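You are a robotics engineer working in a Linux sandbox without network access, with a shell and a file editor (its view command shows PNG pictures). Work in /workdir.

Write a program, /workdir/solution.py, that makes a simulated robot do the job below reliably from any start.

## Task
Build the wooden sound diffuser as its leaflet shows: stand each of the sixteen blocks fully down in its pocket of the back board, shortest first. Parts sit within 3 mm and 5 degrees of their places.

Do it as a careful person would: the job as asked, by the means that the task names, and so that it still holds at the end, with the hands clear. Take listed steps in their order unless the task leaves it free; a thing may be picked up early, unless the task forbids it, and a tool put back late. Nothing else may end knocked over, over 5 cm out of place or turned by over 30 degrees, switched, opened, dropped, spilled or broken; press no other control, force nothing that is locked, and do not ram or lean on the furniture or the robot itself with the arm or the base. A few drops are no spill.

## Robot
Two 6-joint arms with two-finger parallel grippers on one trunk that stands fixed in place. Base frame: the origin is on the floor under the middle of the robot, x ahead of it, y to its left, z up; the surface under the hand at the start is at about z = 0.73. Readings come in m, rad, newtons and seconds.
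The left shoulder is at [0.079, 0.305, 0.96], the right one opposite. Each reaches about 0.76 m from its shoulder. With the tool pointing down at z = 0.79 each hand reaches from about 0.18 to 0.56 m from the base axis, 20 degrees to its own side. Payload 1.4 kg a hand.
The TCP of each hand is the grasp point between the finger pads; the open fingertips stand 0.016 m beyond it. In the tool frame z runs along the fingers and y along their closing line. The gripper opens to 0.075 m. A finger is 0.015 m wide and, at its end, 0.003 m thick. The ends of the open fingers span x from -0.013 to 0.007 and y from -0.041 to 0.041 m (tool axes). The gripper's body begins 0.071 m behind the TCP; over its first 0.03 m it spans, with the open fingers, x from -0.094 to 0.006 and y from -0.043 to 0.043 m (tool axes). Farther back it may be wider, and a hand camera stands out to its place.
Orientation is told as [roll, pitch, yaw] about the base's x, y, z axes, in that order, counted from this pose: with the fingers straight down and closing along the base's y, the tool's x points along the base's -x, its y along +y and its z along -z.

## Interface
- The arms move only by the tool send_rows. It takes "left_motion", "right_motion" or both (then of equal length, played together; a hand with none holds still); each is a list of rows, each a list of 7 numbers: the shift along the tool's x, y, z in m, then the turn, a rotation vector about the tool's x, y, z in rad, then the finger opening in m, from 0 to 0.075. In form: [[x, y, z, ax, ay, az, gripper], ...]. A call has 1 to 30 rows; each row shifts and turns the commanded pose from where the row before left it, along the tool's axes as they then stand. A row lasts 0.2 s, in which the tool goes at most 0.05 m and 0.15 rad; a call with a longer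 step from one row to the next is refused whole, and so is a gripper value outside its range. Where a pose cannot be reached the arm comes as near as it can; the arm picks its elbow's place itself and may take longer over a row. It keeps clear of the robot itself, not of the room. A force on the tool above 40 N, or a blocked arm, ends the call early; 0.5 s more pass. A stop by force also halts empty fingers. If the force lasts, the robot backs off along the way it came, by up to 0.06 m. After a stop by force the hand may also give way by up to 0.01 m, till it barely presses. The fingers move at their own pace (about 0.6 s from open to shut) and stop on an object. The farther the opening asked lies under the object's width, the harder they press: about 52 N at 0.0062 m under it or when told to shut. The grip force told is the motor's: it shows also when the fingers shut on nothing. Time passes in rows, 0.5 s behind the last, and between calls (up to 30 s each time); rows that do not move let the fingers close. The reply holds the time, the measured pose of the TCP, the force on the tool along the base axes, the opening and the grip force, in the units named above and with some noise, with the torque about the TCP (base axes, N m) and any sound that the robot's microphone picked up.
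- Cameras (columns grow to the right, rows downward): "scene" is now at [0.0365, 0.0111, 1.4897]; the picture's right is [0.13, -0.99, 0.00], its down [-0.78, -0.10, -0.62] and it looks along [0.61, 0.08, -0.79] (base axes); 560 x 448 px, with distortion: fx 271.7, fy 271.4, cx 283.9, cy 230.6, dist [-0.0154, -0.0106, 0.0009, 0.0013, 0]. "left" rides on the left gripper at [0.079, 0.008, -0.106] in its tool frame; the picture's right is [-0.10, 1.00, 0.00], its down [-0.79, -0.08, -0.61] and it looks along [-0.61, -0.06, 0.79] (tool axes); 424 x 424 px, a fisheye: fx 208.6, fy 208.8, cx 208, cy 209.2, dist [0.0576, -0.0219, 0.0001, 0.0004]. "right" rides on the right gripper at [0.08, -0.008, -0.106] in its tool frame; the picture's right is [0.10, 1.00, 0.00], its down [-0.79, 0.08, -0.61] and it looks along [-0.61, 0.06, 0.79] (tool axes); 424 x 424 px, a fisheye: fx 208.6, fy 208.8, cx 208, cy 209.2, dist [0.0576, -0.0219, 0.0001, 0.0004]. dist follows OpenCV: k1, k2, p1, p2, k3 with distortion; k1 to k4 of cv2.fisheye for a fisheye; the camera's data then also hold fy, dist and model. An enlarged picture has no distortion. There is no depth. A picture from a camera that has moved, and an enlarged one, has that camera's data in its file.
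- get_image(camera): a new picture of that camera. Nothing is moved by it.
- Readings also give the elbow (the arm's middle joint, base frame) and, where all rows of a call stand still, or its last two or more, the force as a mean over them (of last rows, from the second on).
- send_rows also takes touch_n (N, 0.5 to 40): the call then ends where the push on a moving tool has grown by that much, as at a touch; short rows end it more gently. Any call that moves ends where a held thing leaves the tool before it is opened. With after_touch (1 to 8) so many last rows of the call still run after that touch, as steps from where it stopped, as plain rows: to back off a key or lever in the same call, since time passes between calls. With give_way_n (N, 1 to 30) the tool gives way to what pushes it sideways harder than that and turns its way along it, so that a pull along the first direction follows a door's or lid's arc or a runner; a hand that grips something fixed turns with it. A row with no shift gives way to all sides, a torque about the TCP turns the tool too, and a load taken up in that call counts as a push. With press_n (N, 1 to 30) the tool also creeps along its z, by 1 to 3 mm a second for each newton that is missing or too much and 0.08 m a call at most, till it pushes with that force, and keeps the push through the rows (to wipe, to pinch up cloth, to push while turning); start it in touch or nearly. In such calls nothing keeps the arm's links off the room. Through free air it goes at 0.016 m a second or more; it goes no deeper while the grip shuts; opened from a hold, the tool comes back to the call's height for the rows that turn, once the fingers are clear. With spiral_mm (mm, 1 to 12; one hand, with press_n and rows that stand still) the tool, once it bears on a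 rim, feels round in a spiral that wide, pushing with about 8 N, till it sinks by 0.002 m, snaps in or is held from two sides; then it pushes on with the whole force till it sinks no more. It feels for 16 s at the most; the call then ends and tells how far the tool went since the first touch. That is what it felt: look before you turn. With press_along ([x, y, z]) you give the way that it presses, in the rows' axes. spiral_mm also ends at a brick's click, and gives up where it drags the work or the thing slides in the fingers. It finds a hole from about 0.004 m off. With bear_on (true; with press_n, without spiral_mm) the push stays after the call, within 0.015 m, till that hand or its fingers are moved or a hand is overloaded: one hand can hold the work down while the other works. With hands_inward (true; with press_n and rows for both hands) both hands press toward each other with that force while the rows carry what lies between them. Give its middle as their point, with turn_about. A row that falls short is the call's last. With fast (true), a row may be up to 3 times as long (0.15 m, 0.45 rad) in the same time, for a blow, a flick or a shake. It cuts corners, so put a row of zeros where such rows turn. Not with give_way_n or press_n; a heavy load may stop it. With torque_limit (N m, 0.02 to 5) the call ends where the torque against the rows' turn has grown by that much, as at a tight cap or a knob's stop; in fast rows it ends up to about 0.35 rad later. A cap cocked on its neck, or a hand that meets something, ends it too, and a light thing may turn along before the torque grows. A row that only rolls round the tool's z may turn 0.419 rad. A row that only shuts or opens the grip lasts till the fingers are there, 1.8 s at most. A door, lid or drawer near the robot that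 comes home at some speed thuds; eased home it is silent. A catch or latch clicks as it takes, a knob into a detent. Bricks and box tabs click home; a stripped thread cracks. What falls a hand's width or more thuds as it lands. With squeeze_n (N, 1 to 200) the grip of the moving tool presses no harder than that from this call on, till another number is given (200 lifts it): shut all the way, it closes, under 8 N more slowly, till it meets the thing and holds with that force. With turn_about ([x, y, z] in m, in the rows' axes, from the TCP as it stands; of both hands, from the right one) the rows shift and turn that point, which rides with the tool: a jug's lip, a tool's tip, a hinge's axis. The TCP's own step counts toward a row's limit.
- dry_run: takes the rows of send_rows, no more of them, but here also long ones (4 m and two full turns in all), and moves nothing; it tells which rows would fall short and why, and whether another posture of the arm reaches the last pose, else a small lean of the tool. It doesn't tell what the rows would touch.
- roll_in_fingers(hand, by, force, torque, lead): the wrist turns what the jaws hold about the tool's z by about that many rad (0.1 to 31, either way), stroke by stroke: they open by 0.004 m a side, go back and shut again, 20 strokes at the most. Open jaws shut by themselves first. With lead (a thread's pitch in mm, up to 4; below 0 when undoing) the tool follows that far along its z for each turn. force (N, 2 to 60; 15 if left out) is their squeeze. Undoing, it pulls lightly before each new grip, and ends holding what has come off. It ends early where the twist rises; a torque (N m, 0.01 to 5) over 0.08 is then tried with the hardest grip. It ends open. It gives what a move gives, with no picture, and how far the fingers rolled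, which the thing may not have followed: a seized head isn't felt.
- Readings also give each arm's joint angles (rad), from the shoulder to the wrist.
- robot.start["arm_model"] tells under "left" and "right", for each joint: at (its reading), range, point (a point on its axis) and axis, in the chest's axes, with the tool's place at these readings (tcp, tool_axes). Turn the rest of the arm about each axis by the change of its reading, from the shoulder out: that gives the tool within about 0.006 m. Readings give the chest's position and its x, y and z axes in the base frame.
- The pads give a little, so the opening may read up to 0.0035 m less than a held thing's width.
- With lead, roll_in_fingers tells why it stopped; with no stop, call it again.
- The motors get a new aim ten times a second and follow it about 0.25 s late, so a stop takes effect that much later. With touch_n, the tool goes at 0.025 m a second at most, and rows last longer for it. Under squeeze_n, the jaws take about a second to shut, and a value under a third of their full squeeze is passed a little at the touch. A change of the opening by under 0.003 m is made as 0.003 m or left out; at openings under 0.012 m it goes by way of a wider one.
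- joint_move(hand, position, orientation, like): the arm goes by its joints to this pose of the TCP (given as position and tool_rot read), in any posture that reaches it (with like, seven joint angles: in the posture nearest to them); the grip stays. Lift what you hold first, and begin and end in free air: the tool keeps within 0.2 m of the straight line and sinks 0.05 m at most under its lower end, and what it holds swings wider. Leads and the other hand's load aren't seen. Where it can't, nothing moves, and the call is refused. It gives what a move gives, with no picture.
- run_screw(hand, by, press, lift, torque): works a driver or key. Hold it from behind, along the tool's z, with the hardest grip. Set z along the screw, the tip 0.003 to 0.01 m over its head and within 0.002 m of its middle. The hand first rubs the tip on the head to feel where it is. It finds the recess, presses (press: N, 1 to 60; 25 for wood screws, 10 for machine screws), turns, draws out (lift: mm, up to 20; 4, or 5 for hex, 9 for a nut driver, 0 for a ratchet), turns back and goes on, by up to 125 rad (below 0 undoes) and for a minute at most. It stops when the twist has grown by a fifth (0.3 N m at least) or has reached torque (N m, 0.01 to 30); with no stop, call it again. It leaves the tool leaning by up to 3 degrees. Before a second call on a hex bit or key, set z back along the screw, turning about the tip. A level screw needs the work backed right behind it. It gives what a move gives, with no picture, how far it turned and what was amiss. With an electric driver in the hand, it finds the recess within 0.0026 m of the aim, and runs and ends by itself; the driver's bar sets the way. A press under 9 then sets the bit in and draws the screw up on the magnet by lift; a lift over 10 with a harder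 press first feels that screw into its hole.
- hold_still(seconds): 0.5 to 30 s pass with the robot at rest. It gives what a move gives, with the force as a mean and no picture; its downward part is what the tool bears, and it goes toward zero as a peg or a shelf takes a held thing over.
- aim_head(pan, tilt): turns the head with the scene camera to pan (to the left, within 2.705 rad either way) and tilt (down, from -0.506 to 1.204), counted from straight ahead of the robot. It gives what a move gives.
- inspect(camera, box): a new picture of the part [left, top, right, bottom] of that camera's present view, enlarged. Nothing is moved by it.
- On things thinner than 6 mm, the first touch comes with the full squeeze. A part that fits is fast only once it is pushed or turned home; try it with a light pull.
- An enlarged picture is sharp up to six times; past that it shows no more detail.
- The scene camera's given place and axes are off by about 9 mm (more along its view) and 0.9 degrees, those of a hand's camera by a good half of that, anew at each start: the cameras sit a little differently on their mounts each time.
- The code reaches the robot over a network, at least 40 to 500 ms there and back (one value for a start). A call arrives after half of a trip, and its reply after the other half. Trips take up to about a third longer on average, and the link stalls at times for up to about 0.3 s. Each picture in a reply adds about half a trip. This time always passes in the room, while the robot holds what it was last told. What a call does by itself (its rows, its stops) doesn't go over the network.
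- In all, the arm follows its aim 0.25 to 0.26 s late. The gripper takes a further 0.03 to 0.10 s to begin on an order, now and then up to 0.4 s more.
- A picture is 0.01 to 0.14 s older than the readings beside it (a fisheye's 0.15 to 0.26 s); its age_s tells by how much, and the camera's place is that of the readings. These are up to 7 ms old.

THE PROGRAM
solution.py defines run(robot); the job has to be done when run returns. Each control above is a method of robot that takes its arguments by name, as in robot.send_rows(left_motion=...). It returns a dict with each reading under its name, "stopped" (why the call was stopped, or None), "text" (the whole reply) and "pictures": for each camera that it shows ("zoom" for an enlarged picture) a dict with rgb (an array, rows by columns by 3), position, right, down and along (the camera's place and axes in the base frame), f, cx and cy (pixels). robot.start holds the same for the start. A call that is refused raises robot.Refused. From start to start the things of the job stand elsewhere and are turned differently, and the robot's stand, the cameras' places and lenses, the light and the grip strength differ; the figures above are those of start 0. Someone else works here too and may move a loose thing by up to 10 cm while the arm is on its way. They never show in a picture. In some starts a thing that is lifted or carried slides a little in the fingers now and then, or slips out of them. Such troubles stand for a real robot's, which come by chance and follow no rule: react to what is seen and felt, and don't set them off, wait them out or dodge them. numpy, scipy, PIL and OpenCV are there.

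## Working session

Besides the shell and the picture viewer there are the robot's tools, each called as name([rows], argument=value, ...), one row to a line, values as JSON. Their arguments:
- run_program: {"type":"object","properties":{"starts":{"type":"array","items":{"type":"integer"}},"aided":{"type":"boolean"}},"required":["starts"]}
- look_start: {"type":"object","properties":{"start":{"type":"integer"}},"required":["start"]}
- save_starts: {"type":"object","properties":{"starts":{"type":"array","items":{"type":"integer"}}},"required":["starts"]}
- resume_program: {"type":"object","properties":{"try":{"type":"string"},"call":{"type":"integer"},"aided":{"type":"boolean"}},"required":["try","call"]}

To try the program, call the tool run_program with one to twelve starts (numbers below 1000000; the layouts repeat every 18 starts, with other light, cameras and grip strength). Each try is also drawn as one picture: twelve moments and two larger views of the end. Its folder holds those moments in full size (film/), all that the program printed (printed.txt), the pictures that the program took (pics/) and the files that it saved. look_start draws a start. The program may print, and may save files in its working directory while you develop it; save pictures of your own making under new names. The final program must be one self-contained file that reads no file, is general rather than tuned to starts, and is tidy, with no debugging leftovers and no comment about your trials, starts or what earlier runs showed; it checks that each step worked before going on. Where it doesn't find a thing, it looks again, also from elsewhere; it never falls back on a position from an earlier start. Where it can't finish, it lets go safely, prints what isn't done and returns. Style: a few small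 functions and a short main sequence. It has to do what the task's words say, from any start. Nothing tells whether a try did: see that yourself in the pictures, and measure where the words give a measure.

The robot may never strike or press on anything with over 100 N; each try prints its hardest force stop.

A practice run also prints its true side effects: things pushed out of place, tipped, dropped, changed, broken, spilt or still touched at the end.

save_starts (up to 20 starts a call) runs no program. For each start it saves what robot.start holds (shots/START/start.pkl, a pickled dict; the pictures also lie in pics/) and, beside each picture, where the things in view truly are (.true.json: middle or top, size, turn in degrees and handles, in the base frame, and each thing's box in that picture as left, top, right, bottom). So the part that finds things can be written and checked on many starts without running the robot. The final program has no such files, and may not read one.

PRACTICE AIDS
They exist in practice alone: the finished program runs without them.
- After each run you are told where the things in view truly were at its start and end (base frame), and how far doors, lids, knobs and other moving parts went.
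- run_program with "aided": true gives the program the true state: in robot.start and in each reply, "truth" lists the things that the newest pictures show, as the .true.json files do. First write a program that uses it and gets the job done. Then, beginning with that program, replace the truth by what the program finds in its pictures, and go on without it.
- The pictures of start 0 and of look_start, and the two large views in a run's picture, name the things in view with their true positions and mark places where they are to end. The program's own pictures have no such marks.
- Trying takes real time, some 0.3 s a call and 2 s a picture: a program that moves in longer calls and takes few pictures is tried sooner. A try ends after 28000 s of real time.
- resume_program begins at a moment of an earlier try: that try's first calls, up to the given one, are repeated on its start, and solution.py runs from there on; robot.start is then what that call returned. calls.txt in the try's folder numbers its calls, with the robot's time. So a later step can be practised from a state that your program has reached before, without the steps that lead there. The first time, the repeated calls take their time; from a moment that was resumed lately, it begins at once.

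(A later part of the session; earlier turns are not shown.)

```bash
cd /workdir; ls runs | tail -5; ls runs/025*; cat dev/lg; cat dev/h.py; cat dev/t3.py
```

```text
025_start90
025_start92
025_start94
025_start96
025_start99
runs/025_start102:
calls.txt
dbg.txt
film
film.png
pics
printed.txt
solution.py
st_m35.pkl
st_m57.pkl
st_m62.pkl
st_m96.pkl
v006.jpg
v008.jpg
v010.jpg
v011.jpg
v013.jpg
v014.jpg
v015.jpg
v016.jpg
v017.jpg
v018.jpg
v019.jpg
v020.jpg
v021.jpg
v023.jpg
v024.jpg
v025.jpg
v026.jpg
v027.jpg
v028.jpg
v029.jpg
v030.jpg
v031.jpg
v033.jpg
v034.jpg
v035.jpg
v036.jpg
v038.jpg
v039.jpg
v040.jpg
v041.jpg
v042.jpg
v043.jpg
v044.jpg
v045.jpg
v046.jpg
v048.jpg
v049.jpg
v050.jpg
v051.jpg
v052.jpg
v053.jpg
v055.jpg
v056.jpg
v057.jpg
v058.jpg
v060.jpg
v061.jpg
v062.jpg
v063.jpg
v067.jpg
v068.jpg
v069.jpg
v070.jpg
v071.jpg
v072.jpg
v074.jpg
v075.jpg
v076.jpg
v077.jpg
v078.jpg
v079.jpg
v080.jpg
v081.jpg
v082.jpg
v084.jpg
v085.jpg
v086.jpg
v087.jpg
v088.jpg
v089.jpg
v090.jpg
v091.jpg
v092.jpg
v094.jpg
v095.jpg
v096.jpg
v097.jpg
v099.jpg
v100.jpg
v101.jpg
v102.jpg
v103.jpg
v104.jpg
v105.jpg
v106.jpg
v107.jpg
v109.jpg
v110.jpg
v111.jpg
v112.jpg
v113.jpg
v114.jpg
v115.jpg
v116.jpg
v117.jpg
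v118.jpg
v119.jpg
v120.jpg
v122.jpg
v123.jpg
v124.jpg
v125.jpg
v126.jpg
v127.jpg
v128.jpg
v129.jpg
v130.jpg
v132.jpg
v133.jpg
v134.jpg
v135.jpg
v136.jpg
v137.jpg
v138.jpg
v139.jpg
v140.jpg
v141.jpg
v142.jpg
v143.jpg
v144.jpg
v145.jpg
v146.jpg
v147.jpg
v148.jpg
v149.jpg
v151.jpg
v152.jpg
v153.jpg
v154.jpg
v155.jpg
v156.jpg
v157.jpg
v158.jpg
v159.jpg
v161.jpg
v162.jpg
v163.jpg
v164.jpg
v165.jpg
v166.jpg
v167.jpg
v168.jpg
v169.jpg
v171.jpg
v172.jpg
v173.jpg
v174.jpg
v175.jpg
v176.jpg
v177.jpg
v178.jpg
v179.jpg
v181.jpg
v182.jpg
v183.jpg
v184.jpg
v185.jpg
v186.jpg
v187.jpg
v188.jpg
v189.jpg
v191.jpg
v192.jpg
v193.jpg
v194.jpg
v195.jpg
v196.jpg
v197.jpg
v198.jpg
v199.jpg
v201.jpg
v202.jpg
v203.jpg
v204.jpg
v205.jpg
v206.jpg
v207.jpg
v208.jpg
v209.jpg
v211.jpg
v212.jpg
v213.jpg
v214.jpg
v215.jpg
v216.jpg
v217.jpg
v218.jpg
v219.jpg

runs/025_start105:
calls.txt
dbg.txt
film
film.png
pics
printed.txt
solution.py
st_m35.pkl
v006.jpg
v008.jpg
v010.jpg
v011.jpg
v013.jpg
v022.jpg
v023.jpg
v024.jpg
v025.jpg
v026.jpg
v027.jpg
v028.jpg
v029.jpg
v030.jpg
v031.jpg
v033.jpg
v034.jpg
v035.jpg
v036.jpg
v042.jpg
v043.jpg
v044.jpg
v045.jpg
v046.jpg
v047.jpg
v049.jpg
v050.jpg
v051.jpg
v052.jpg
v053.jpg
v054.jpg
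v055.jpg
v056.jpg
v057.jpg
v059.jpg
v060.jpg
v061.jpg
v062.jpg
v063.jpg
v064.jpg
v065.jpg
v066.jpg
v067.jpg
v069.jpg
v070.jpg
v071.jpg
v072.jpg
v073.jpg
v074.jpg
v075.jpg
v076.jpg
v077.jpg
v079.jpg
v080.jpg
v081.jpg
v082.jpg
v083.jpg
v084.jpg
v085.jpg
v086.jpg
v087.jpg
v089.jpg
v090.jpg
v091.jpg
v092.jpg
v093.jpg
v094.jpg
v095.jpg
v096.jpg
v097.jpg
v099.jpg
v100.jpg
v101.jpg
v102.jpg
v103.jpg
v104.jpg
v105.jpg
v106.jpg
v107.jpg
v109.jpg
v110.jpg

runs/025_start107:
calls.txt
dbg.txt
film
film.png
pics
printed.txt
solution.py
st_m130.pkl
st_m288.pkl
st_m412.pkl
st_m99.pkl
v006.jpg
v008.jpg
v010.jpg
v011.jpg
v013.jpg
v022.jpg
v031.jpg
v040.jpg
v049.jpg
v058.jpg
v067.jpg
v076.jpg
v085.jpg
v086.jpg
v087.jpg
v089.jpg
v090.jpg
v091.jpg
v092.jpg
v093.jpg
v094.jpg
v096.jpg
v097.jpg
v098.jpg
v099.jpg
v100.jpg
v110.jpg
v111.jpg
v112.jpg
v114.jpg
v115.jpg
v116.jpg
v117.jpg
v118.jpg
v119.jpg
v121.jpg
v122.jpg
v123.jpg
v124.jpg
v125.jpg
v126.jpg
v128.jpg
v129.jpg
v130.jpg
v131.jpg
v137.jpg
v146.jpg
v155.jpg
v164.jpg
v173.jpg
v182.jpg
v191.jpg
v200.jpg
v209.jpg
v218.jpg
v227.jpg
v236.jpg
v245.jpg
v254.jpg
v263.jpg
v264.jpg
v265.jpg
v266.jpg
v267.jpg
v268.jpg
v270.jpg
v271.jpg
v272.jpg
v273.jpg
v274.jpg
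v275.jpg
v276.jpg
v277.jpg
v278.jpg
v280.jpg
v281.jpg
v282.jpg
v283.jpg
v284.jpg
v285.jpg
v287.jpg
v288.jpg
v289.jpg
v294.jpg
v303.jpg
v312.jpg
v321.jpg
v330.jpg
v339.jpg
v348.jpg
v357.jpg
v366.jpg
v375.jpg
v384.jpg
v393.jpg
v402.jpg
v411.jpg
v412.jpg
v413.jpg
v415.jpg
v424.jpg
v433.jpg
v442.jpg
v451.jpg
v460.jpg
v469.jpg
v478.jpg
v487.jpg
v496.jpg
v505.jpg
v511.jpg
v520.jpg
v529.jpg
v538.jpg
v547.jpg
v556.jpg
v565.jpg
v574.jpg
v583.jpg
v592.jpg
v601.jpg
v610.jpg
v619.jpg
v628.jpg
v637.jpg
v639.jpg
v648.jpg
v657.jpg
v666.jpg
v675.jpg
v684.jpg
v693.jpg
v702.jpg
v711.jpg
v720.jpg
v729.jpg
v731.jpg
v740.jpg
v749.jpg
v758.jpg
v767.jpg
v776.jpg
v785.jpg
v794.jpg
v803.jpg
v812.jpg

runs/025_start90:
calls.txt
dbg.txt
film
film.png
pics
printed.txt
solution.py
v006.jpg
v008.jpg
v010.jpg
v011.jpg
v013.jpg
v014.jpg
v015.jpg
v016.jpg
v017.jpg
v018.jpg
v019.jpg
v020.jpg
v021.jpg
v022.jpg
v023.jpg
v024.jpg
v026.jpg
v027.jpg
v028.jpg
v029.jpg
v030.jpg
v031.jpg
v032.jpg
v033.jpg
v034.jpg
v036.jpg
v037.jpg
v038.jpg
v039.jpg
v040.jpg
v041.jpg
v042.jpg
v043.jpg
v044.jpg
v046.jpg
v047.jpg
v048.jpg
v049.jpg
v050.jpg
v051.jpg
v053.jpg
v054.jpg
v055.jpg
v056.jpg
v057.jpg
v058.jpg
v060.jpg
v061.jpg
v062.jpg
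v063.jpg
v064.jpg
v065.jpg
v066.jpg
v067.jpg
v068.jpg
v070.jpg
v071.jpg
v072.jpg
v073.jpg
v074.jpg
v075.jpg
v076.jpg
v077.jpg
v078.jpg
v080.jpg
v081.jpg
v082.jpg
v083.jpg
v084.jpg
v085.jpg
v086.jpg
v087.jpg
v088.jpg
v090.jpg
v091.jpg

runs/025_start92:
calls.txt
dbg.txt
film
film.png
pics
printed.txt
solution.py
v006.jpg
v008.jpg
v010.jpg
v011.jpg
v013.jpg
v014.jpg

runs/025_start94:
calls.txt
dbg.txt
film
film.png
pics
printed.txt
solution.py
st_m29.pkl
v006.jpg
v008.jpg
v010.jpg
v011.jpg
v013.jpg
v018.jpg
v019.jpg
v025.jpg
v027.jpg
v028.jpg
v029.jpg
v030.jpg
v034.jpg
v035.jpg
v036.jpg
v037.jpg
v038.jpg
v039.jpg
v041.jpg
v042.jpg
v043.jpg
v044.jpg
v045.jpg
v046.jpg
v047.jpg
v048.jpg
v049.jpg
v051.jpg
v052.jpg
v053.jpg
v054.jpg
v055.jpg
v056.jpg
v057.jpg
v058.jpg
v059.jpg
v061.jpg
v062.jpg
v063.jpg
v064.jpg
v065.jpg
v066.jpg
v067.jpg
v068.jpg
v069.jpg
v071.jpg
v072.jpg
v073.jpg
v074.jpg
v075.jpg
v076.jpg
v077.jpg
v078.jpg
v079.jpg
v081.jpg
v082.jpg
v083.jpg
v084.jpg
v085.jpg
v086.jpg
v087.jpg
v088.jpg
v089.jpg
v091.jpg
v092.jpg

runs/025_start96:
calls.txt
dbg.txt
film
film.png
pics
printed.txt
solution.py
st_m15.pkl
v006.jpg
v008.jpg
v010.jpg
v011.jpg
v013.jpg
v014.jpg
v015.jpg
v016.jpg
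v020.jpg
v021.jpg
v022.jpg
v023.jpg
v024.jpg
v025.jpg
v026.jpg
v027.jpg
v028.jpg
v030.jpg
v031.jpg
v032.jpg
v033.jpg
v034.jpg
v035.jpg
v036.jpg
v037.jpg
v038.jpg
v040.jpg

runs/025_start99:
calls.txt
dbg.txt
film
film.png
pics
printed.txt
solution.py
st_m15.pkl
v006.jpg
v008.jpg
v010.jpg
v011.jpg
v013.jpg
v014.jpg
v015.jpg
v016.jpg
v018.jpg
v019.jpg
#!/bin/bash
# lg RUN [grep -v pattern]
grep -v "${2:-XXXX}" /workdir/runs/$1/dbg.txt | sed 's/  */ /g; s/\[ /[/g; s/ \]/]/g' | cut -c1-230
import sys,glob,pickle,time,numpy as np,cv2
np.set_printoptions(precision=3,suppress=True,linewidth=200)
exec(''.join(open(f).read() for f in sorted(glob.glob('/workdir/src/[a-y]_*.py'))))
def load(s): return pickle.load(open(glob.glob(f'/workdir/runs/00[89]_start{s}/log.pkl')[0],'rb'))
def truth(s):
    import json
    T=json.load(open(f'/workdir/shots/{s}/pics/000_scene.true.json'))['things']+[t for l in load(s) for t in (l[3] or [])]
    out={}
    for t in T: out[tuple(t['centre'])]=(NAMES.index(t['name'].split()[0]),frame(t['centre'],(0,0,np.radians(t['yaw']))))
    return list(out.values())
def draw(v,items,sc=2):
    im=np.ascontiguousarray(cv2.resize((255*(v.rgb/255.)**0.7).astype(np.uint8),None,fx=sc,fy=sc,interpolation=cv2.INTER_CUBIC))
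    for P,col in items:
        for a,b in (v.pixels(P)+0.5)*sc-0.5: cv2.line(im,tuple(int(x) for x in a*16),tuple(int(x) for x in b*16),col,1,cv2.LINE_AA,4)
    return im[...,::-1]
def sheet(name,ims,cols):
    ims=list(ims); ims+=[ims[0]*0]*(-len(ims)%cols)
    cv2.imwrite(f'/workdir/dev/{name}.png',np.vstack([np.hstack(ims[i:i+cols]) for i in range(0,len(ims),cols)]))
def deg(t): return np.r_[t[:3]*1e3,np.degrees(t[3:])]
def dbg(*a): pass
_T=[0]; _N=[0]; _LAST={}
def show(*a): pass
class Fake:
    def __init__(s,n): s.start=pickle.load(open(f'/workdir/shots/{n}/start.pkl','rb'))
def true_world(s):
    TC=pickle.load(open('/workdir/dev/truecam.pkl','rb')); g,leaf=pickle.load(open('/workdir/dev/grounds.pkl','rb'))[s]
    B=TC[s][1].copy(); B[2,3]=RIM; W=World(B,Box(*leaf)); W.ground=np.maximum(W.ground,g).astype(np.float32); W.loose=[make_block(k,M) for k,M in truth(s)]; W.pattern=['POTD'.index(c) for c in 'DOTPPTDOTPODODPT']
    W.field=hull([b.pose[:2,3] for b in W.loose])
    return W,[Arm(Fake(s),n) for n in ('left','right')]
def lean_of(P): return np.degrees(np.arcsin(np.clip(-P[2,0],-1,1)))
def pics(run):
    import json
    out=[None]
    for f in sorted(glob.glob(f'/workdir/runs/{run}/pics/*zoom.json'),key=lambda f:int(f.split('/')[-1].split('_')[0])):
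        d=json.load(open(f)); d['rgb']=cv2.imread(f[:-4]+'png')[...,::-1]; out.append(d)
    return out
def mount_of(p,name,s=0):
    A=Arm(Fake(s),name); v=View(p); v.pose=A.mount.copy(); sp=np.arange(-.02,.021,.002); L=pieces(FINGER_LINES+(0,.0375,0),4)
    pose,score=v.locate(np.r_[L,L*(1,-1,1)],frame(grid(sp,sp,sp)),np.repeat((.006,.001),3),.003)
    return inv(pose)@A.mount
from h import *
import json
def world_of(run,name):
    s=pickle.load(open(f'../runs/{run}/{name}.pkl','rb'))['world']; W=World(s['board'],Box(*s['leaflet']))
    W.loose=[Block(*b) for b in s['loose']]; W.seated={k:Block(*b) for k,b in s['seated'].items()}
    for k in ('pattern','area','field','ground'): setattr(W,k,s[k])
    return W
def head_views(run,W,ns):
    P=pics(run); v=View(P[2]); b=find_board(View(P[1]),(0.42,-0.02),0.2,np.radians(np.arange(-44,45,4))); b=find_board(v,b[:2,3],0.01,[twist(b)[5]]); g=balance(v,b)
    b=min(b@QUARTERS,key=lambda q:norm(q[:3,:3]-W.board[:3,:3]))
    out=[]
    for n in ns:
        u=View(P[n],g); u.pose=W.board@inv(b)@v.pose; out.append(u)
    return out
if __name__=='__main__':
  ims=[]
  for run,st,b,w,others,true in (('023_start72','st_m47',44,48,(49,50,51),(0.441,-0.066,0.774)),('023_start81','st_m29',26,30,(31,32,33),(0.409,-0.074,0.773)),('023_start76','st_m66',63,67,(68,69,70),(0.319,0.046,0.773)),('023_start78','st_m76',69,77,(78,79,80),(0.432,0.202,.75))):
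    W=world_of(run,st); before,wide,*vs=head_views(run,W,(b,w)+others); ch=wide.change(before)
    def val(block):
        skin=apply(block.pose,BLOCK_SKIN*block.half); sh=wide.shows(skin,W.boxes(block)[1:]); return round(float(wide.sample(ch,wide.pixels(skin[sh])).mean()),2),round(sh.mean(),2)
    print(run,'known',sorted(val(x)[0] for x in W.loose))
    for v in vs[1:]+[wide]:
        for stn in (UPRIGHT,LYING):
            for f in search_flat(v,0,stn,W.area,W.boxes(),4): print('  flat',f.block.pose[:3,3],round(f.score,2),val(f.block))
    for spot in suspects(wide,0,W.area,W.boxes()[1:],W.relief(),before):
        fits=search_tumbled(vs[0] if vs[0].shows(spot) else wide,0,spot,W.boxes(),W.relief()); f=max(fits,key=lambda f:f.score)
        print('  suspect',spot,f.block.pose[:3,3],'%.2f %.2f'%f[1:],val(f.block))
    ims.append(cv2.resize(np.dstack([np.uint8(ch*255)]*3),(700,560)))
  sheet('z',ims,2)
```

```bash
cd /workdir; dev/lg 025_start107 'look\|travel\|hover\|force\|held\|trim\|margin\|gap' | awk '{print}' | grep -v suspect | cut -c1-200 | head -120; cat dev/t5.py; cat dev/c8.py
```

```text
5 p2 board [320.89 -52.25 751.99 0.37 0.17 -0.69] [318.5 -51.82 758. 0. 0. -0.69] [1. 0.98 1.04]
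5 p6 discovered 15 [np.int64(3), np.int64(1), np.int64(2), np.int64(0), np.int64(0), np.int64(2), np.int64(3), np.int64(1), np.int64(2), np.int64(0), np.int64(1), np.int64(3), np.int64(1), np.int64(3)
20 p7 calibrate left 1.0 [-6.95 -2.38 8.5 -0.02 0. 0.01] [10.91 -23.32 -2.88 -2.68 -2.31 1.27]
28 p9 calibrate right 1.0 [-5.24 -1.1 0.31 0. -0. -0.] [5.59 -3.71 -3.36 -1.77 2.05 4.04]
33 p12 review []
41 p13 fits [(0.77, True), (0.79, True)] [0.2 0.21 0.75]
41 p14 fits [(0.17, False), (0.22, False), (0.36, False), (0.41, False)] [0.16 0.28 0.76]
41 p15 fits [(0.23, False), (0.18, False), (0.25, False), (0.3, False)] [0.16 0.29 0.75]
41 p18 fits [(0.52, False), (0.67, False), (0.48, False), (0.63, False)] [0.16 0.23 0.76]
41 p19 fits [(0.46, False), (0.54, False), (0.59, False), (0.59, False)] [0.16 0.24 0.76]
41 p20 fits [(0.57, False), (0.56, False), (0.52, False), (0.52, False)] [0.17 0.27 0.76]
41 p21 fits [(0.56, False), (0.52, False), (0.56, False), (0.56, False)] [0.18 0.27 0.76]
58 p23 fits [(0.25, False), (0.25, False), (0.2, False), (0.5, False)] [0.15 -0.4 0.75]
58 p24 fits [(0.4, False), (0.44, False), (0.5, False), (0.5, False)] [0.16 -0.39 0.76]
58 p25 fits [(0.42, False), (0.5, False), (0.5, False), (0.5, False)] [0.16 -0.38 0.76]
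58 p26 fits [(0.48, False), (0.48, False), (0.48, False), (0.45, False)] [0.16 -0.38 0.76]
58 p27 fits [(0.56, False), (0.56, False), (0.6, False), (0.74, True)] [0.16 -0.36 0.76]
58 p28 fits [(0.6, False), (0.6, False), (0.47, False), (0.47, False)] [0.16 -0.36 0.76]
58 p29 fits [(0.69, True), (0.61, False), (0.59, False), (0.76, True)] [0.16 -0.36 0.75]
58 p30 fits [(0.5, False), (0.5, False), (0.47, False), (0.39, False)] [0.17 -0.35 0.76]
75 p31 fits [(0.74, True), (0.76, True)] [0.22 -0.45 0.75]
75 p32 fits [(0.51, False), (0.52, False), (0.62, False), (0.52, False)] [0.22 -0.41 0.81]
75 p33 fits [(0.55, False), (0.55, False), (0.48, False), (0.51, False)] [0.2 0.23 0.76]
75 p34 fits [(0.29, False), (0.38, False), (0.41, False), (0.49, False)] [0.24 0.23 0.75]
75 p35 fits [(0.33, False), (0.46, False), (0.48, False), (0.46, False)] [0.24 0.24 0.76]
75 p36 fits [(0.35, False), (0.33, False), (0.31, False), (0.39, False)] [0.24 0.29 0.76]
75 p37 fits [(0.28, False), (0.31, False), (0.33, False), (0.41, False)] [0.26 0.23 0.75]
75 p38 fits [(0.32, False), (0.33, False), (0.31, False), (0.28, False)] [0.31 0.3 0.76]
75 p39 fits [(0.39, False), (0.42, False), (0.42, False), (0.44, False)] [0.18 0.28 0.76]
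92 p40 fits [(0.77, True)] [0.2 0.21 0.74]
92 p41 fits [(0.33, False), (0.36, False), (0.21, False), (0.38, False)] [0.16 -0.47 0.75]
92 p42 fits [(0.49, False), (0.49, False), (0.49, False), (0.31, False)] [0.15 -0.43 0.76]
92 p43 fits [(0.44, False), (0.32, False), (0.47, False), (0.45, False)] [0.15 -0.42 0.76]
92 p44 fits [(0.26, False), (0.32, False), (0.32, False), (0.3, False)] [0.19 -0.41 0.76]
92 p45 fits [(0.62, False), (0.62, False), (0.67, False), (0.67, False)] [0.15 -0.37 0.75]
92 p46 fits [(0.57, False), (0.62, False), (0.53, False), (0.57, False)] [0.16 -0.36 0.76]
92 p47 fits [(0.57, False), (0.57, False), (0.57, False), (0.57, False)] [0.16 -0.3 0.75]
92 p48 fits [(0.73, False), (0.57, False), (0.57, False), (0.57, False)] [0.16 -0.28 0.76]
110 p49 fits [(0.69, True), (0.68, True), (0.68, True)] [0.31 -0.41 0.74]
110 p50 fits [(0.6, False), (0.56, False), (0.46, False), (0.5, False)] [0.18 -0.08 0.75]
110 p51 fits [(0.56, False), (0.53, False), (0.48, False), (0.43, False)] [0.18 -0.08 0.75]
110 p52 fits [(0.38, False), (0.4, False), (0.37, False), (0.29, False)] [0.21 -0.18 0.76]
110 p53 fits [(0.41, False), (0.41, False), (0.46, False), (0.32, False)] [0.22 -0.19 0.75]
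110 p54 fits [(0.47, False), (0.45, False), (0.52, False), (0.38, False)] [0.25 0.06 0.76]
110 p55 fits [(0.36, False), (0.41, False), (0.41, False), (0.42, False)] [0.29 0.06 0.77]
110 p56 fits [(0.32, False), (0.31, False), (0.37, False), (0.32, False)] [0.3 0.11 0.75]
110 p57 fits [(0.41, False), (0.29, False), (0.29, False), (0.31, False)] [0.32 0.19 0.76]
128 p58 fits [(0.68, True)] [0.36 0.27 0.75]
128 p59 fits [(0.27, False), (0.67, False), (0.39, False), (0.44, False)] [0.22 0.1 0.75]
128 p60 fits [(0.65, False), (0.47, False), (0.53, False), (0.62, False)] [0.22 0.11 0.75]
128 p61 fits [(0.43, False), (0.58, False), (0.56, False), (0.67, False)] [0.25 -0.13 0.78]
128 p62 fits [(0.61, False), (0.52, False), (0.59, False), (0.71, False)] [0.25 -0.12 0.78]
128 p63 fits [(0.55, False), (0.59, False), (0.44, False), (0.61, False)] [0.27 -0.14 0.78]
128 p64 fits [(0.56, False), (0.36, False), (0.61, False), (0.58, False)] [0.27 -0.14 0.78]
128 p65 fits [(0.58, False), (0.46, False), (0.64, False), (0.59, False)] [0.3 -0.14 0.78]
128 p66 fits [(0.42, False), (0.44, False), (0.44, False), (0.44, False)] [0.31 0.31 0.76]
144 p67 fits [(0.69, True), (0.74, True)] [0.51 0.27 0.75]
144 p68 fits [(0.48, False), (0.33, False), (0.41, False), (0.36, False)] [0.28 0.18 0.78]
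144 p69 fits [(0.29, False), (0.32, False), (0.27, False), (0.21, False)] [0.28 0.18 0.76]
144 p72 fits [(0.41, False), (0.4, False), (0.62, False), (0.3, False)] [0.28 0.18 0.76]
144 p73 fits [(0.4, False), (0.47, False), (0.48, False), (0.5, False)] [0.29 0.18 0.75]
144 p74 fits [(0.44, False), (0.42, False), (0.39, False), (0.48, False)] [0.29 0.23 0.75]
157 p76 fits [(0.69, True)] [0.44 -0.38 0.74]
157 p78 fits [(0.33, False), (0.32, False), (0.31, False), (0.31, False)] [0.29 -0.23 0.76]
157 p79 fits [(0.52, False), (0.47, False), (0.59, False), (0.47, False)] [0.31 -0.4 0.8]
157 p80 fits [(0.37, False), (0.18, False), (0.44, False), (0.34, False)] [0.31 -0.26 0.75]
157 p81 fits [(0.38, False), (0.32, False), (0.38, False), (0.41, False)] [0.32 -0.32 0.78]
157 p82 fits [(0.55, False), (0.58, False), (0.48, False), (0.47, False)] [0.34 -0.39 0.77]
157 p83 fits [(0.32, False), (0.35, False), (0.46, False), (0.35, False)] [0.37 -0.36 0.76]
157 p84 fits [(0.29, False), (0.32, False), (0.48, False), (0.52, False)] [0.38 -0.4 0.77]
172 p85 fits [(0.81, True), (0.74, True), (0.77, True)] [0.2 0.21 0.74]
172 p85 FOUND pale [0.2 0.21 0.74] [0. 0. 1.]
176 p85 survey 0 16 {} 
176 p85 MOVE pale right 9 1.2 [0.41 -0.21 0.74] lean 25 [0.3 -0.03]
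206 p91 PUSHED [0.5 0.3 -12.3 -0.3 0.1 -0.2]
206 p92 in [0.5 -0.7 -12.7 -0.2 0.1 -0.2]
210 p93 confirm 1 ['9:0.83/0.62/0.5']
216 p95 review ['9:0.72/0.69/0.4']
216 p95 survey 1 15 {} 
216 p95 MOVE pale left 14 1.3 [0.33 0.15 0.74] lean 20 [0.25 -0.07]
220 p96 REPLANNED 1.832820229221912
241 p99 MISHAP test drop
250 p101 review ['9:0.72/0.69/0.9']
250 p101 fits [(0.77, True), (0.72, False)] [0.31 0.13 0.75]
250 p102 fits [(0.84, False), (0.46, False), (0.37, False), (0.6, False)] [0.31 0.13 0.74]
250 p103 fits [(0.73, True), (0.75, False), (0.62, False), (0.65, False)] [0.3 0.13 0.76]
250 p104 fits [(0.12, False), (0.09, False), (0.15, False), (0.04, False)] [0.3 0.15 0.75]
250 p105 fits [(0.32, False), (0.28, False), (0.44, False), (0.38, False)] [0.35 0.15 0.76]
250 p106 fits [(0.36, False), (0.36, False), (0.39, False), (0.45, False)] [0.29 0.07 0.75]
250 p107 fits [(0.33, False), (0.28, False), (0.31, False), (0.26, False)] [0.35 0.12 0.76]
250 p108 fits [(0.67, False), (0.42, False), (0.5, False), (0.68, True)] [0.3 0.13 0.75]
250 p109 fits [(0.26, False), (0.32, False), (0.44, False), (0.36, False)] [0.26 0.07 0.78]
265 p110 fits [(0.83, True)] [0.31 0.13 0.74]
265 p110 FOUND pale [0.31 0.13 0.74] [0. 0. 1.]
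269 p110 survey 1 15 {} 
269 p110 MOVE pale left 14 1.3 [0.31 0.13 0.74] lean 3 [0.25 -0.07]
306 p116 PUSHED [0.3 -1.4 -13.3 0. 0.3 -0.]
306 p117 in [0.4 -0.9 -13.8 0. 0.3 -0.1]
311 p118 confirm 1 ['14:0.83/0.62/0.8']
317 p120 review ['9:0.80/0.69/0.7', '14:0.84/0.69/0.5']
317 p120 survey 2 14 {} 
317 p120 MOVE dark left None 2.7 [0.26 0.13 0.77] lean 10 [0.26 0.1]
341 p125 set down [0.9 -1. -0.4 -0.1 -0.3 -0.]
349 p127 review ['9:0.68/0.69/0.9', '14:0.84/0.69/0.5']
349 p127 survey 2 14 {} 
349 p127 MOVE pale left 4 2.0 [0.2 0.21 0.74] lean -15 [0.34 0.02]
367 p130 MISHAP test drop
376 p132 review ['9:0.68/0.69/1.0', '14:0.84/0.69/0.5']
376 p132 fits [(0.72, False)] [0.42 -0.42 0.75]
376 p133 fits [(0.26, False), (0.26, False), (0.26, False), (0.32, False)] [0.21 0.22 0.76]
376 p134 fits [(0.37, False), (0.54, False), (0.38, False), (0.33, False)] [0.21 0.22 0.75]
376 p135 fits [(0.41, False), (0.41, False), (0.26, False), (0.26, False)] [0.21 0.17 0.76]
376 p136 fits [(0.06, False), (0.1, False), (0.0, False), (0.1, False)] [0.21 0.2 0.76]
387 p138 fits [(0.35, False), (0.35, False), (0.3, False), (0.4, False)] [0.17 0.16 0.75]
387 p139 fits [(0.2, False), (0.35, False), (0.25, False), (0.2, False)] [0.18 0.2 0.75]
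387 p140 fits [(0.47, False), (0.29, False), (0.32, False), (0.32, False)] [0.18 0.23 0.75]
387 p141 fits [(0.15, False), (0.15, False), (0.1, False), (0.2, False)] [0.18 0.2 0.75]
387 p142 fits [(0.35, False), (0.38, False), (0.35, False), (0.46, False)] [0.22 0.14 0.76]
387 p143 fits [(0.06, False), (0.06, False), (0.06, False), (0.06, False)] [0.19 0.18 0.75]
387 p144 fits [(0.41, False), (0.32, False), (0.32, False), (0.32, False)] [0.21 0.23 0.75]
from c8 import *
for run,n in (('023_start72',0),('023_start76',4),('023_start78',6),('023_start81',9),('023_start84',12),('023_start87',15),('022_start71',17)):
    r,H,W=replay(run,n); print(run,len(W.loose),W.pattern,deg(twist(W.board)))
from h import *
class R:
    def __init__(s,run,n): s.p=pics(run); s.i=0; s.start=Fake(n).start
    def aim_head(s,**k): pass
    def get_image(s,**k): return {'pictures':{'scene':s.p[1]}}
    def inspect(s,**k): s.i+=1; return {'pictures':{'zoom':s.p[s.i]}}
def keep(*a): pass
import h; h.keep=keep
def replay(run,n):
    r=R(run,n); H=Head(r); H.aim(0,1); e=H.eye.copy(); W=discover(H); return r,H,W
if __name__=='__main__':
    r,H,W=replay('020_start25',7); v=View(r.p[5]); v.pose=H.eye
    def ray(u): d=v.pose[:3,:3]@np.r_[(np.array(u)/1.4-v.centre)/v.focal,1]; return d
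    e=v.pose[:3,3]
    for base,top in (((572,187),(615,115)),((594,252),(631,200)),((621,316),(651,275)),((641,402),(680,350))):
        d=ray(base); b=e+d*(.752-e[2])/d[2]; d=ray(top); t=e+d*norm((b-e)[:2])/norm(d[:2]); print(b,t,b-W.board[:3,3])
    for u in ((40,590),(700,578)): d=ray(u); print('edge',e+d*(.73-e[2])/d[2]-W.board[:3,3])
    b=[b for b in W.loose if b.pose[0,3]>.64][0]; print(b.pose[:3,3],np.degrees(twist(b.pose)[5]),W.board[:3,3])
    for x in np.arange(.66,.48,-.012): print('%.3f'%x,' '.join('%3d'%((W.ground[cell_of(np.array((x,y)))]-TABLE)*1e3) for y in np.arange(-.35,-.46,-.006)))
    print('     ',' '.join('%3d'%(-y*1e3) for y in np.arange(-.35,-.46,-.006)))
    for l in (35,40,45):
        Q=apply(pointing(b.pose[:3,3]+(0,0,.018),np.degrees(twist(b.pose)[5])%90,l),HANDS[0]); Q=Q[Q[:,1]<b.pose[1,3]-.07]; print(l,Q[Q[:,2]<.86].round(3).tolist()[:12])
```

View /workdir/runs/025_start107/v013.jpg

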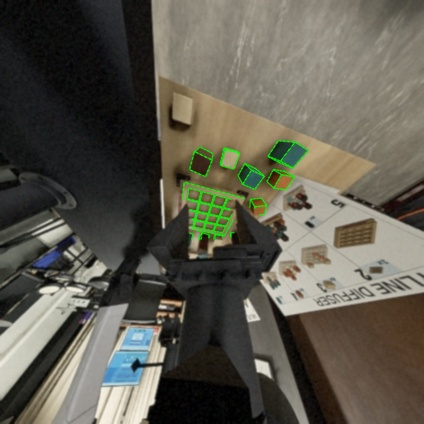

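```bash
cd /workdir; cat dev/pm.py; python dev/pm.py 3 480 025_start107:15 025_start107:19 025_start107:27 025_start107:29 025_start107:31 025_start107:85; dev/lg 025_start107 'look\|travel\|hover\|force\|held\|trim\|margin\|gap' | grep -v suspect | sed -n '120,$p' | grep 'True\|FOUND\|MOVE\|MISH\|LOST\|survey' | cut -c1-160
```

```text
import sys,cv2,glob,numpy as np
cols,size=int(sys.argv[1]),int(sys.argv[2]); ims=[]
for a in sys.argv[3:]:
    run,n=a.split(':'); fs=sorted(glob.glob(f'/workdir/runs/{run}/pics/*zoom.png'),key=lambda f:int(f.split('/')[-1].split('_')[0])); im=cv2.imread(fs[int(n)-1]); im=(255*(im/255.)**.7).astype(np.uint8)
    f=size/max(im.shape[:2]); im=cv2.resize(im,None,fx=f,fy=f,interpolation=cv2.INTER_AREA); o=np.zeros((size,size,3),np.uint8); o[:im.shape[0],:im.shape[1]]=im[:size,:size]
    cv2.putText(o,a[9:],(5,16),0,.55,(0,255,255),1); ims.append(o)
ims+=[ims[0]*0]*(-len(ims)%cols)
cv2.imwrite('/workdir/dev/z.png',np.vstack([np.hstack(ims[i:i+cols]) for i in range(0,len(ims),cols)]))
574 p260 fits [(0.56, False), (0.61, False), (0.61, False), (0.69, True)] [0.17 -0.36 0.76]
574 p262 FOUND pale [0.17 -0.36 0.76] [0.48 0.81 0.34]
587 p262 survey 2 14 {} 
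587 p262 MOVE dark right None 2.6 [0.48 -0.17 0.77] lean 20 [0.34 0.1]
629 p269 survey 2 14 {} 
629 p269 MOVE pale right 3 1.7 [0.49 -0.34 0.74] lean 35 [0.39 -0.12]
684 p279 survey 3 13 {} 
684 p279 MOVE orange right None 8.4 [0.25 -0.33 0.76] lean 10 [0.42 -0.28]
720 p286 survey 3 13 {} 
720 p286 MOVE pale right None 25.0 [0.17 -0.36 0.76] lean -5 [0.48 -0.19]
732 p288 MISHAP the fingers do not hold the block
804 p337 fits [(0.53, False), (0.78, False), (0.74, False), (0.68, True)] [0.16 -0.36 0.76]
938 p410 fits [(0.67, False), (0.53, False), (0.62, False), (0.69, True)] [0.16 -0.36 0.76]
938 p410 FOUND pale [0.16 -0.36 0.76] [0.52 0.78 0.35]
952 p410 survey 3 13 {} 
952 p410 MOVE pale right None 23.5 [0.16 -0.36 0.76] lean -5 [0.48 -0.19]
966 p412 MISHAP the fingers do not hold the block
1119 p494 fits [(0.57, False), (0.63, False), (0.6, False), (0.69, True)] [0.16 0.28 0.76]
1132 p501 fits [(0.44, False), (0.76, True), (0.56, False), (0.73, True)] [0.16 -0.37 0.76]
1132 p502 fits [(0.71, True), (0.71, True), (0.59, False), (0.65, False)] [0.16 -0.36 0.76]
1132 p504 FOUND pale [0.16 -0.37 0.76] [0.3 0.89 0.34]
1145 p504 survey 3 13 {} 
1145 p504 LOST pale [0.16 -0.37 0.76]
1203 p550 fits [(0.58, False), (0.55, False), (0.6, False), (0.68, True)] [0.16 0.27 0.76]
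1203 p555 fits [(0.4, False), (0.44, False), (0.68, True), (0.47, False)] [0.17 0.23 0.76]
1234 p565 fits [(0.71, True)] [0.22 -0.44 0.75]
1252 p581 fits [(0.71, True), (0.5, False), (0.5, False), (0.73, False)] [0.16 -0.33 0.75]
1271 p583 fits [(0.68, True), (0.68, True), (0.68, True), (0.68, True)] [0.42 -0.46 0.75]
1334 p619 fits [(0.74, True)] [0.61 0.27 0.74]
1334 p624 fits [(0.58, False), (0.64, False), (0.69, True), (0.64, False)] [0.16 0.28 0.76]
1349 p633 fits [(0.76, True), (0.65, False), (0.65, False), (0.53, False)] [0.16 -0.37 0.76]
1349 p634 fits [(0.5, False), (0.53, False), (0.69, True), (0.56, False)] [0.16 -0.36 0.76]
1349 p636 FOUND pale [0.16 -0.37 0.76] [0.3 0.89 0.34]
1362 p636 survey 3 13 {} 
1362 p636 LOST pale [0.16 -0.37 0.76]
1362 p638 fits [(0.69, True)] [0.42 -0.42 0.75]
1404 p657 fits [(0.74, True), (0.68, True)] [0.22 -0.44 0.75]
1439 p675 fits [(0.69, True)] [0.27 -0.45 0.75]
1473 p693 fits [(0.72, True)] [0.61 0.23 0.74]
1500 p711 fits [(0.69, True)] [0.61 0.27 0.74]
1500 p719 fits [(0.56, False), (0.69, True), (0.72, True), (0.72, True)] [0.16 0.27 0.75]
1514 p728 FOUND pale [0.22 -0.44 0.75] [0. 1. -0.]
1527 p728 survey 3 13 {} 
1527 p728 LOST pale [0.22 -0.44 0.75]
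1527 p730 fits [(0.69, True)] [0.43 -0.43 0.75]
1574 p749 fits [(0.68, True), (0.68, True)] [0.27 -0.42 0.75]
1610 p767 fits [(0.69, True), (0.79, True), (0.69, True)] [0.42 -0.46 0.75]
1646 p785 fits [(0.68, True), (0.77, True)] [0.39 0.27 0.75]
1674 p803 fits [(0.72, True)] [0.61 0.27 0.74]
1674 p811 fits [(0.65, False), (0.54, False), (0.65, False), (0.69, True)] [0.16 0.27 0.76]
1689 p820 FOUND pale [0.42 -0.46 0.75] [-0. 1. 0.]
1699 p820 survey 3 13 {} 
```

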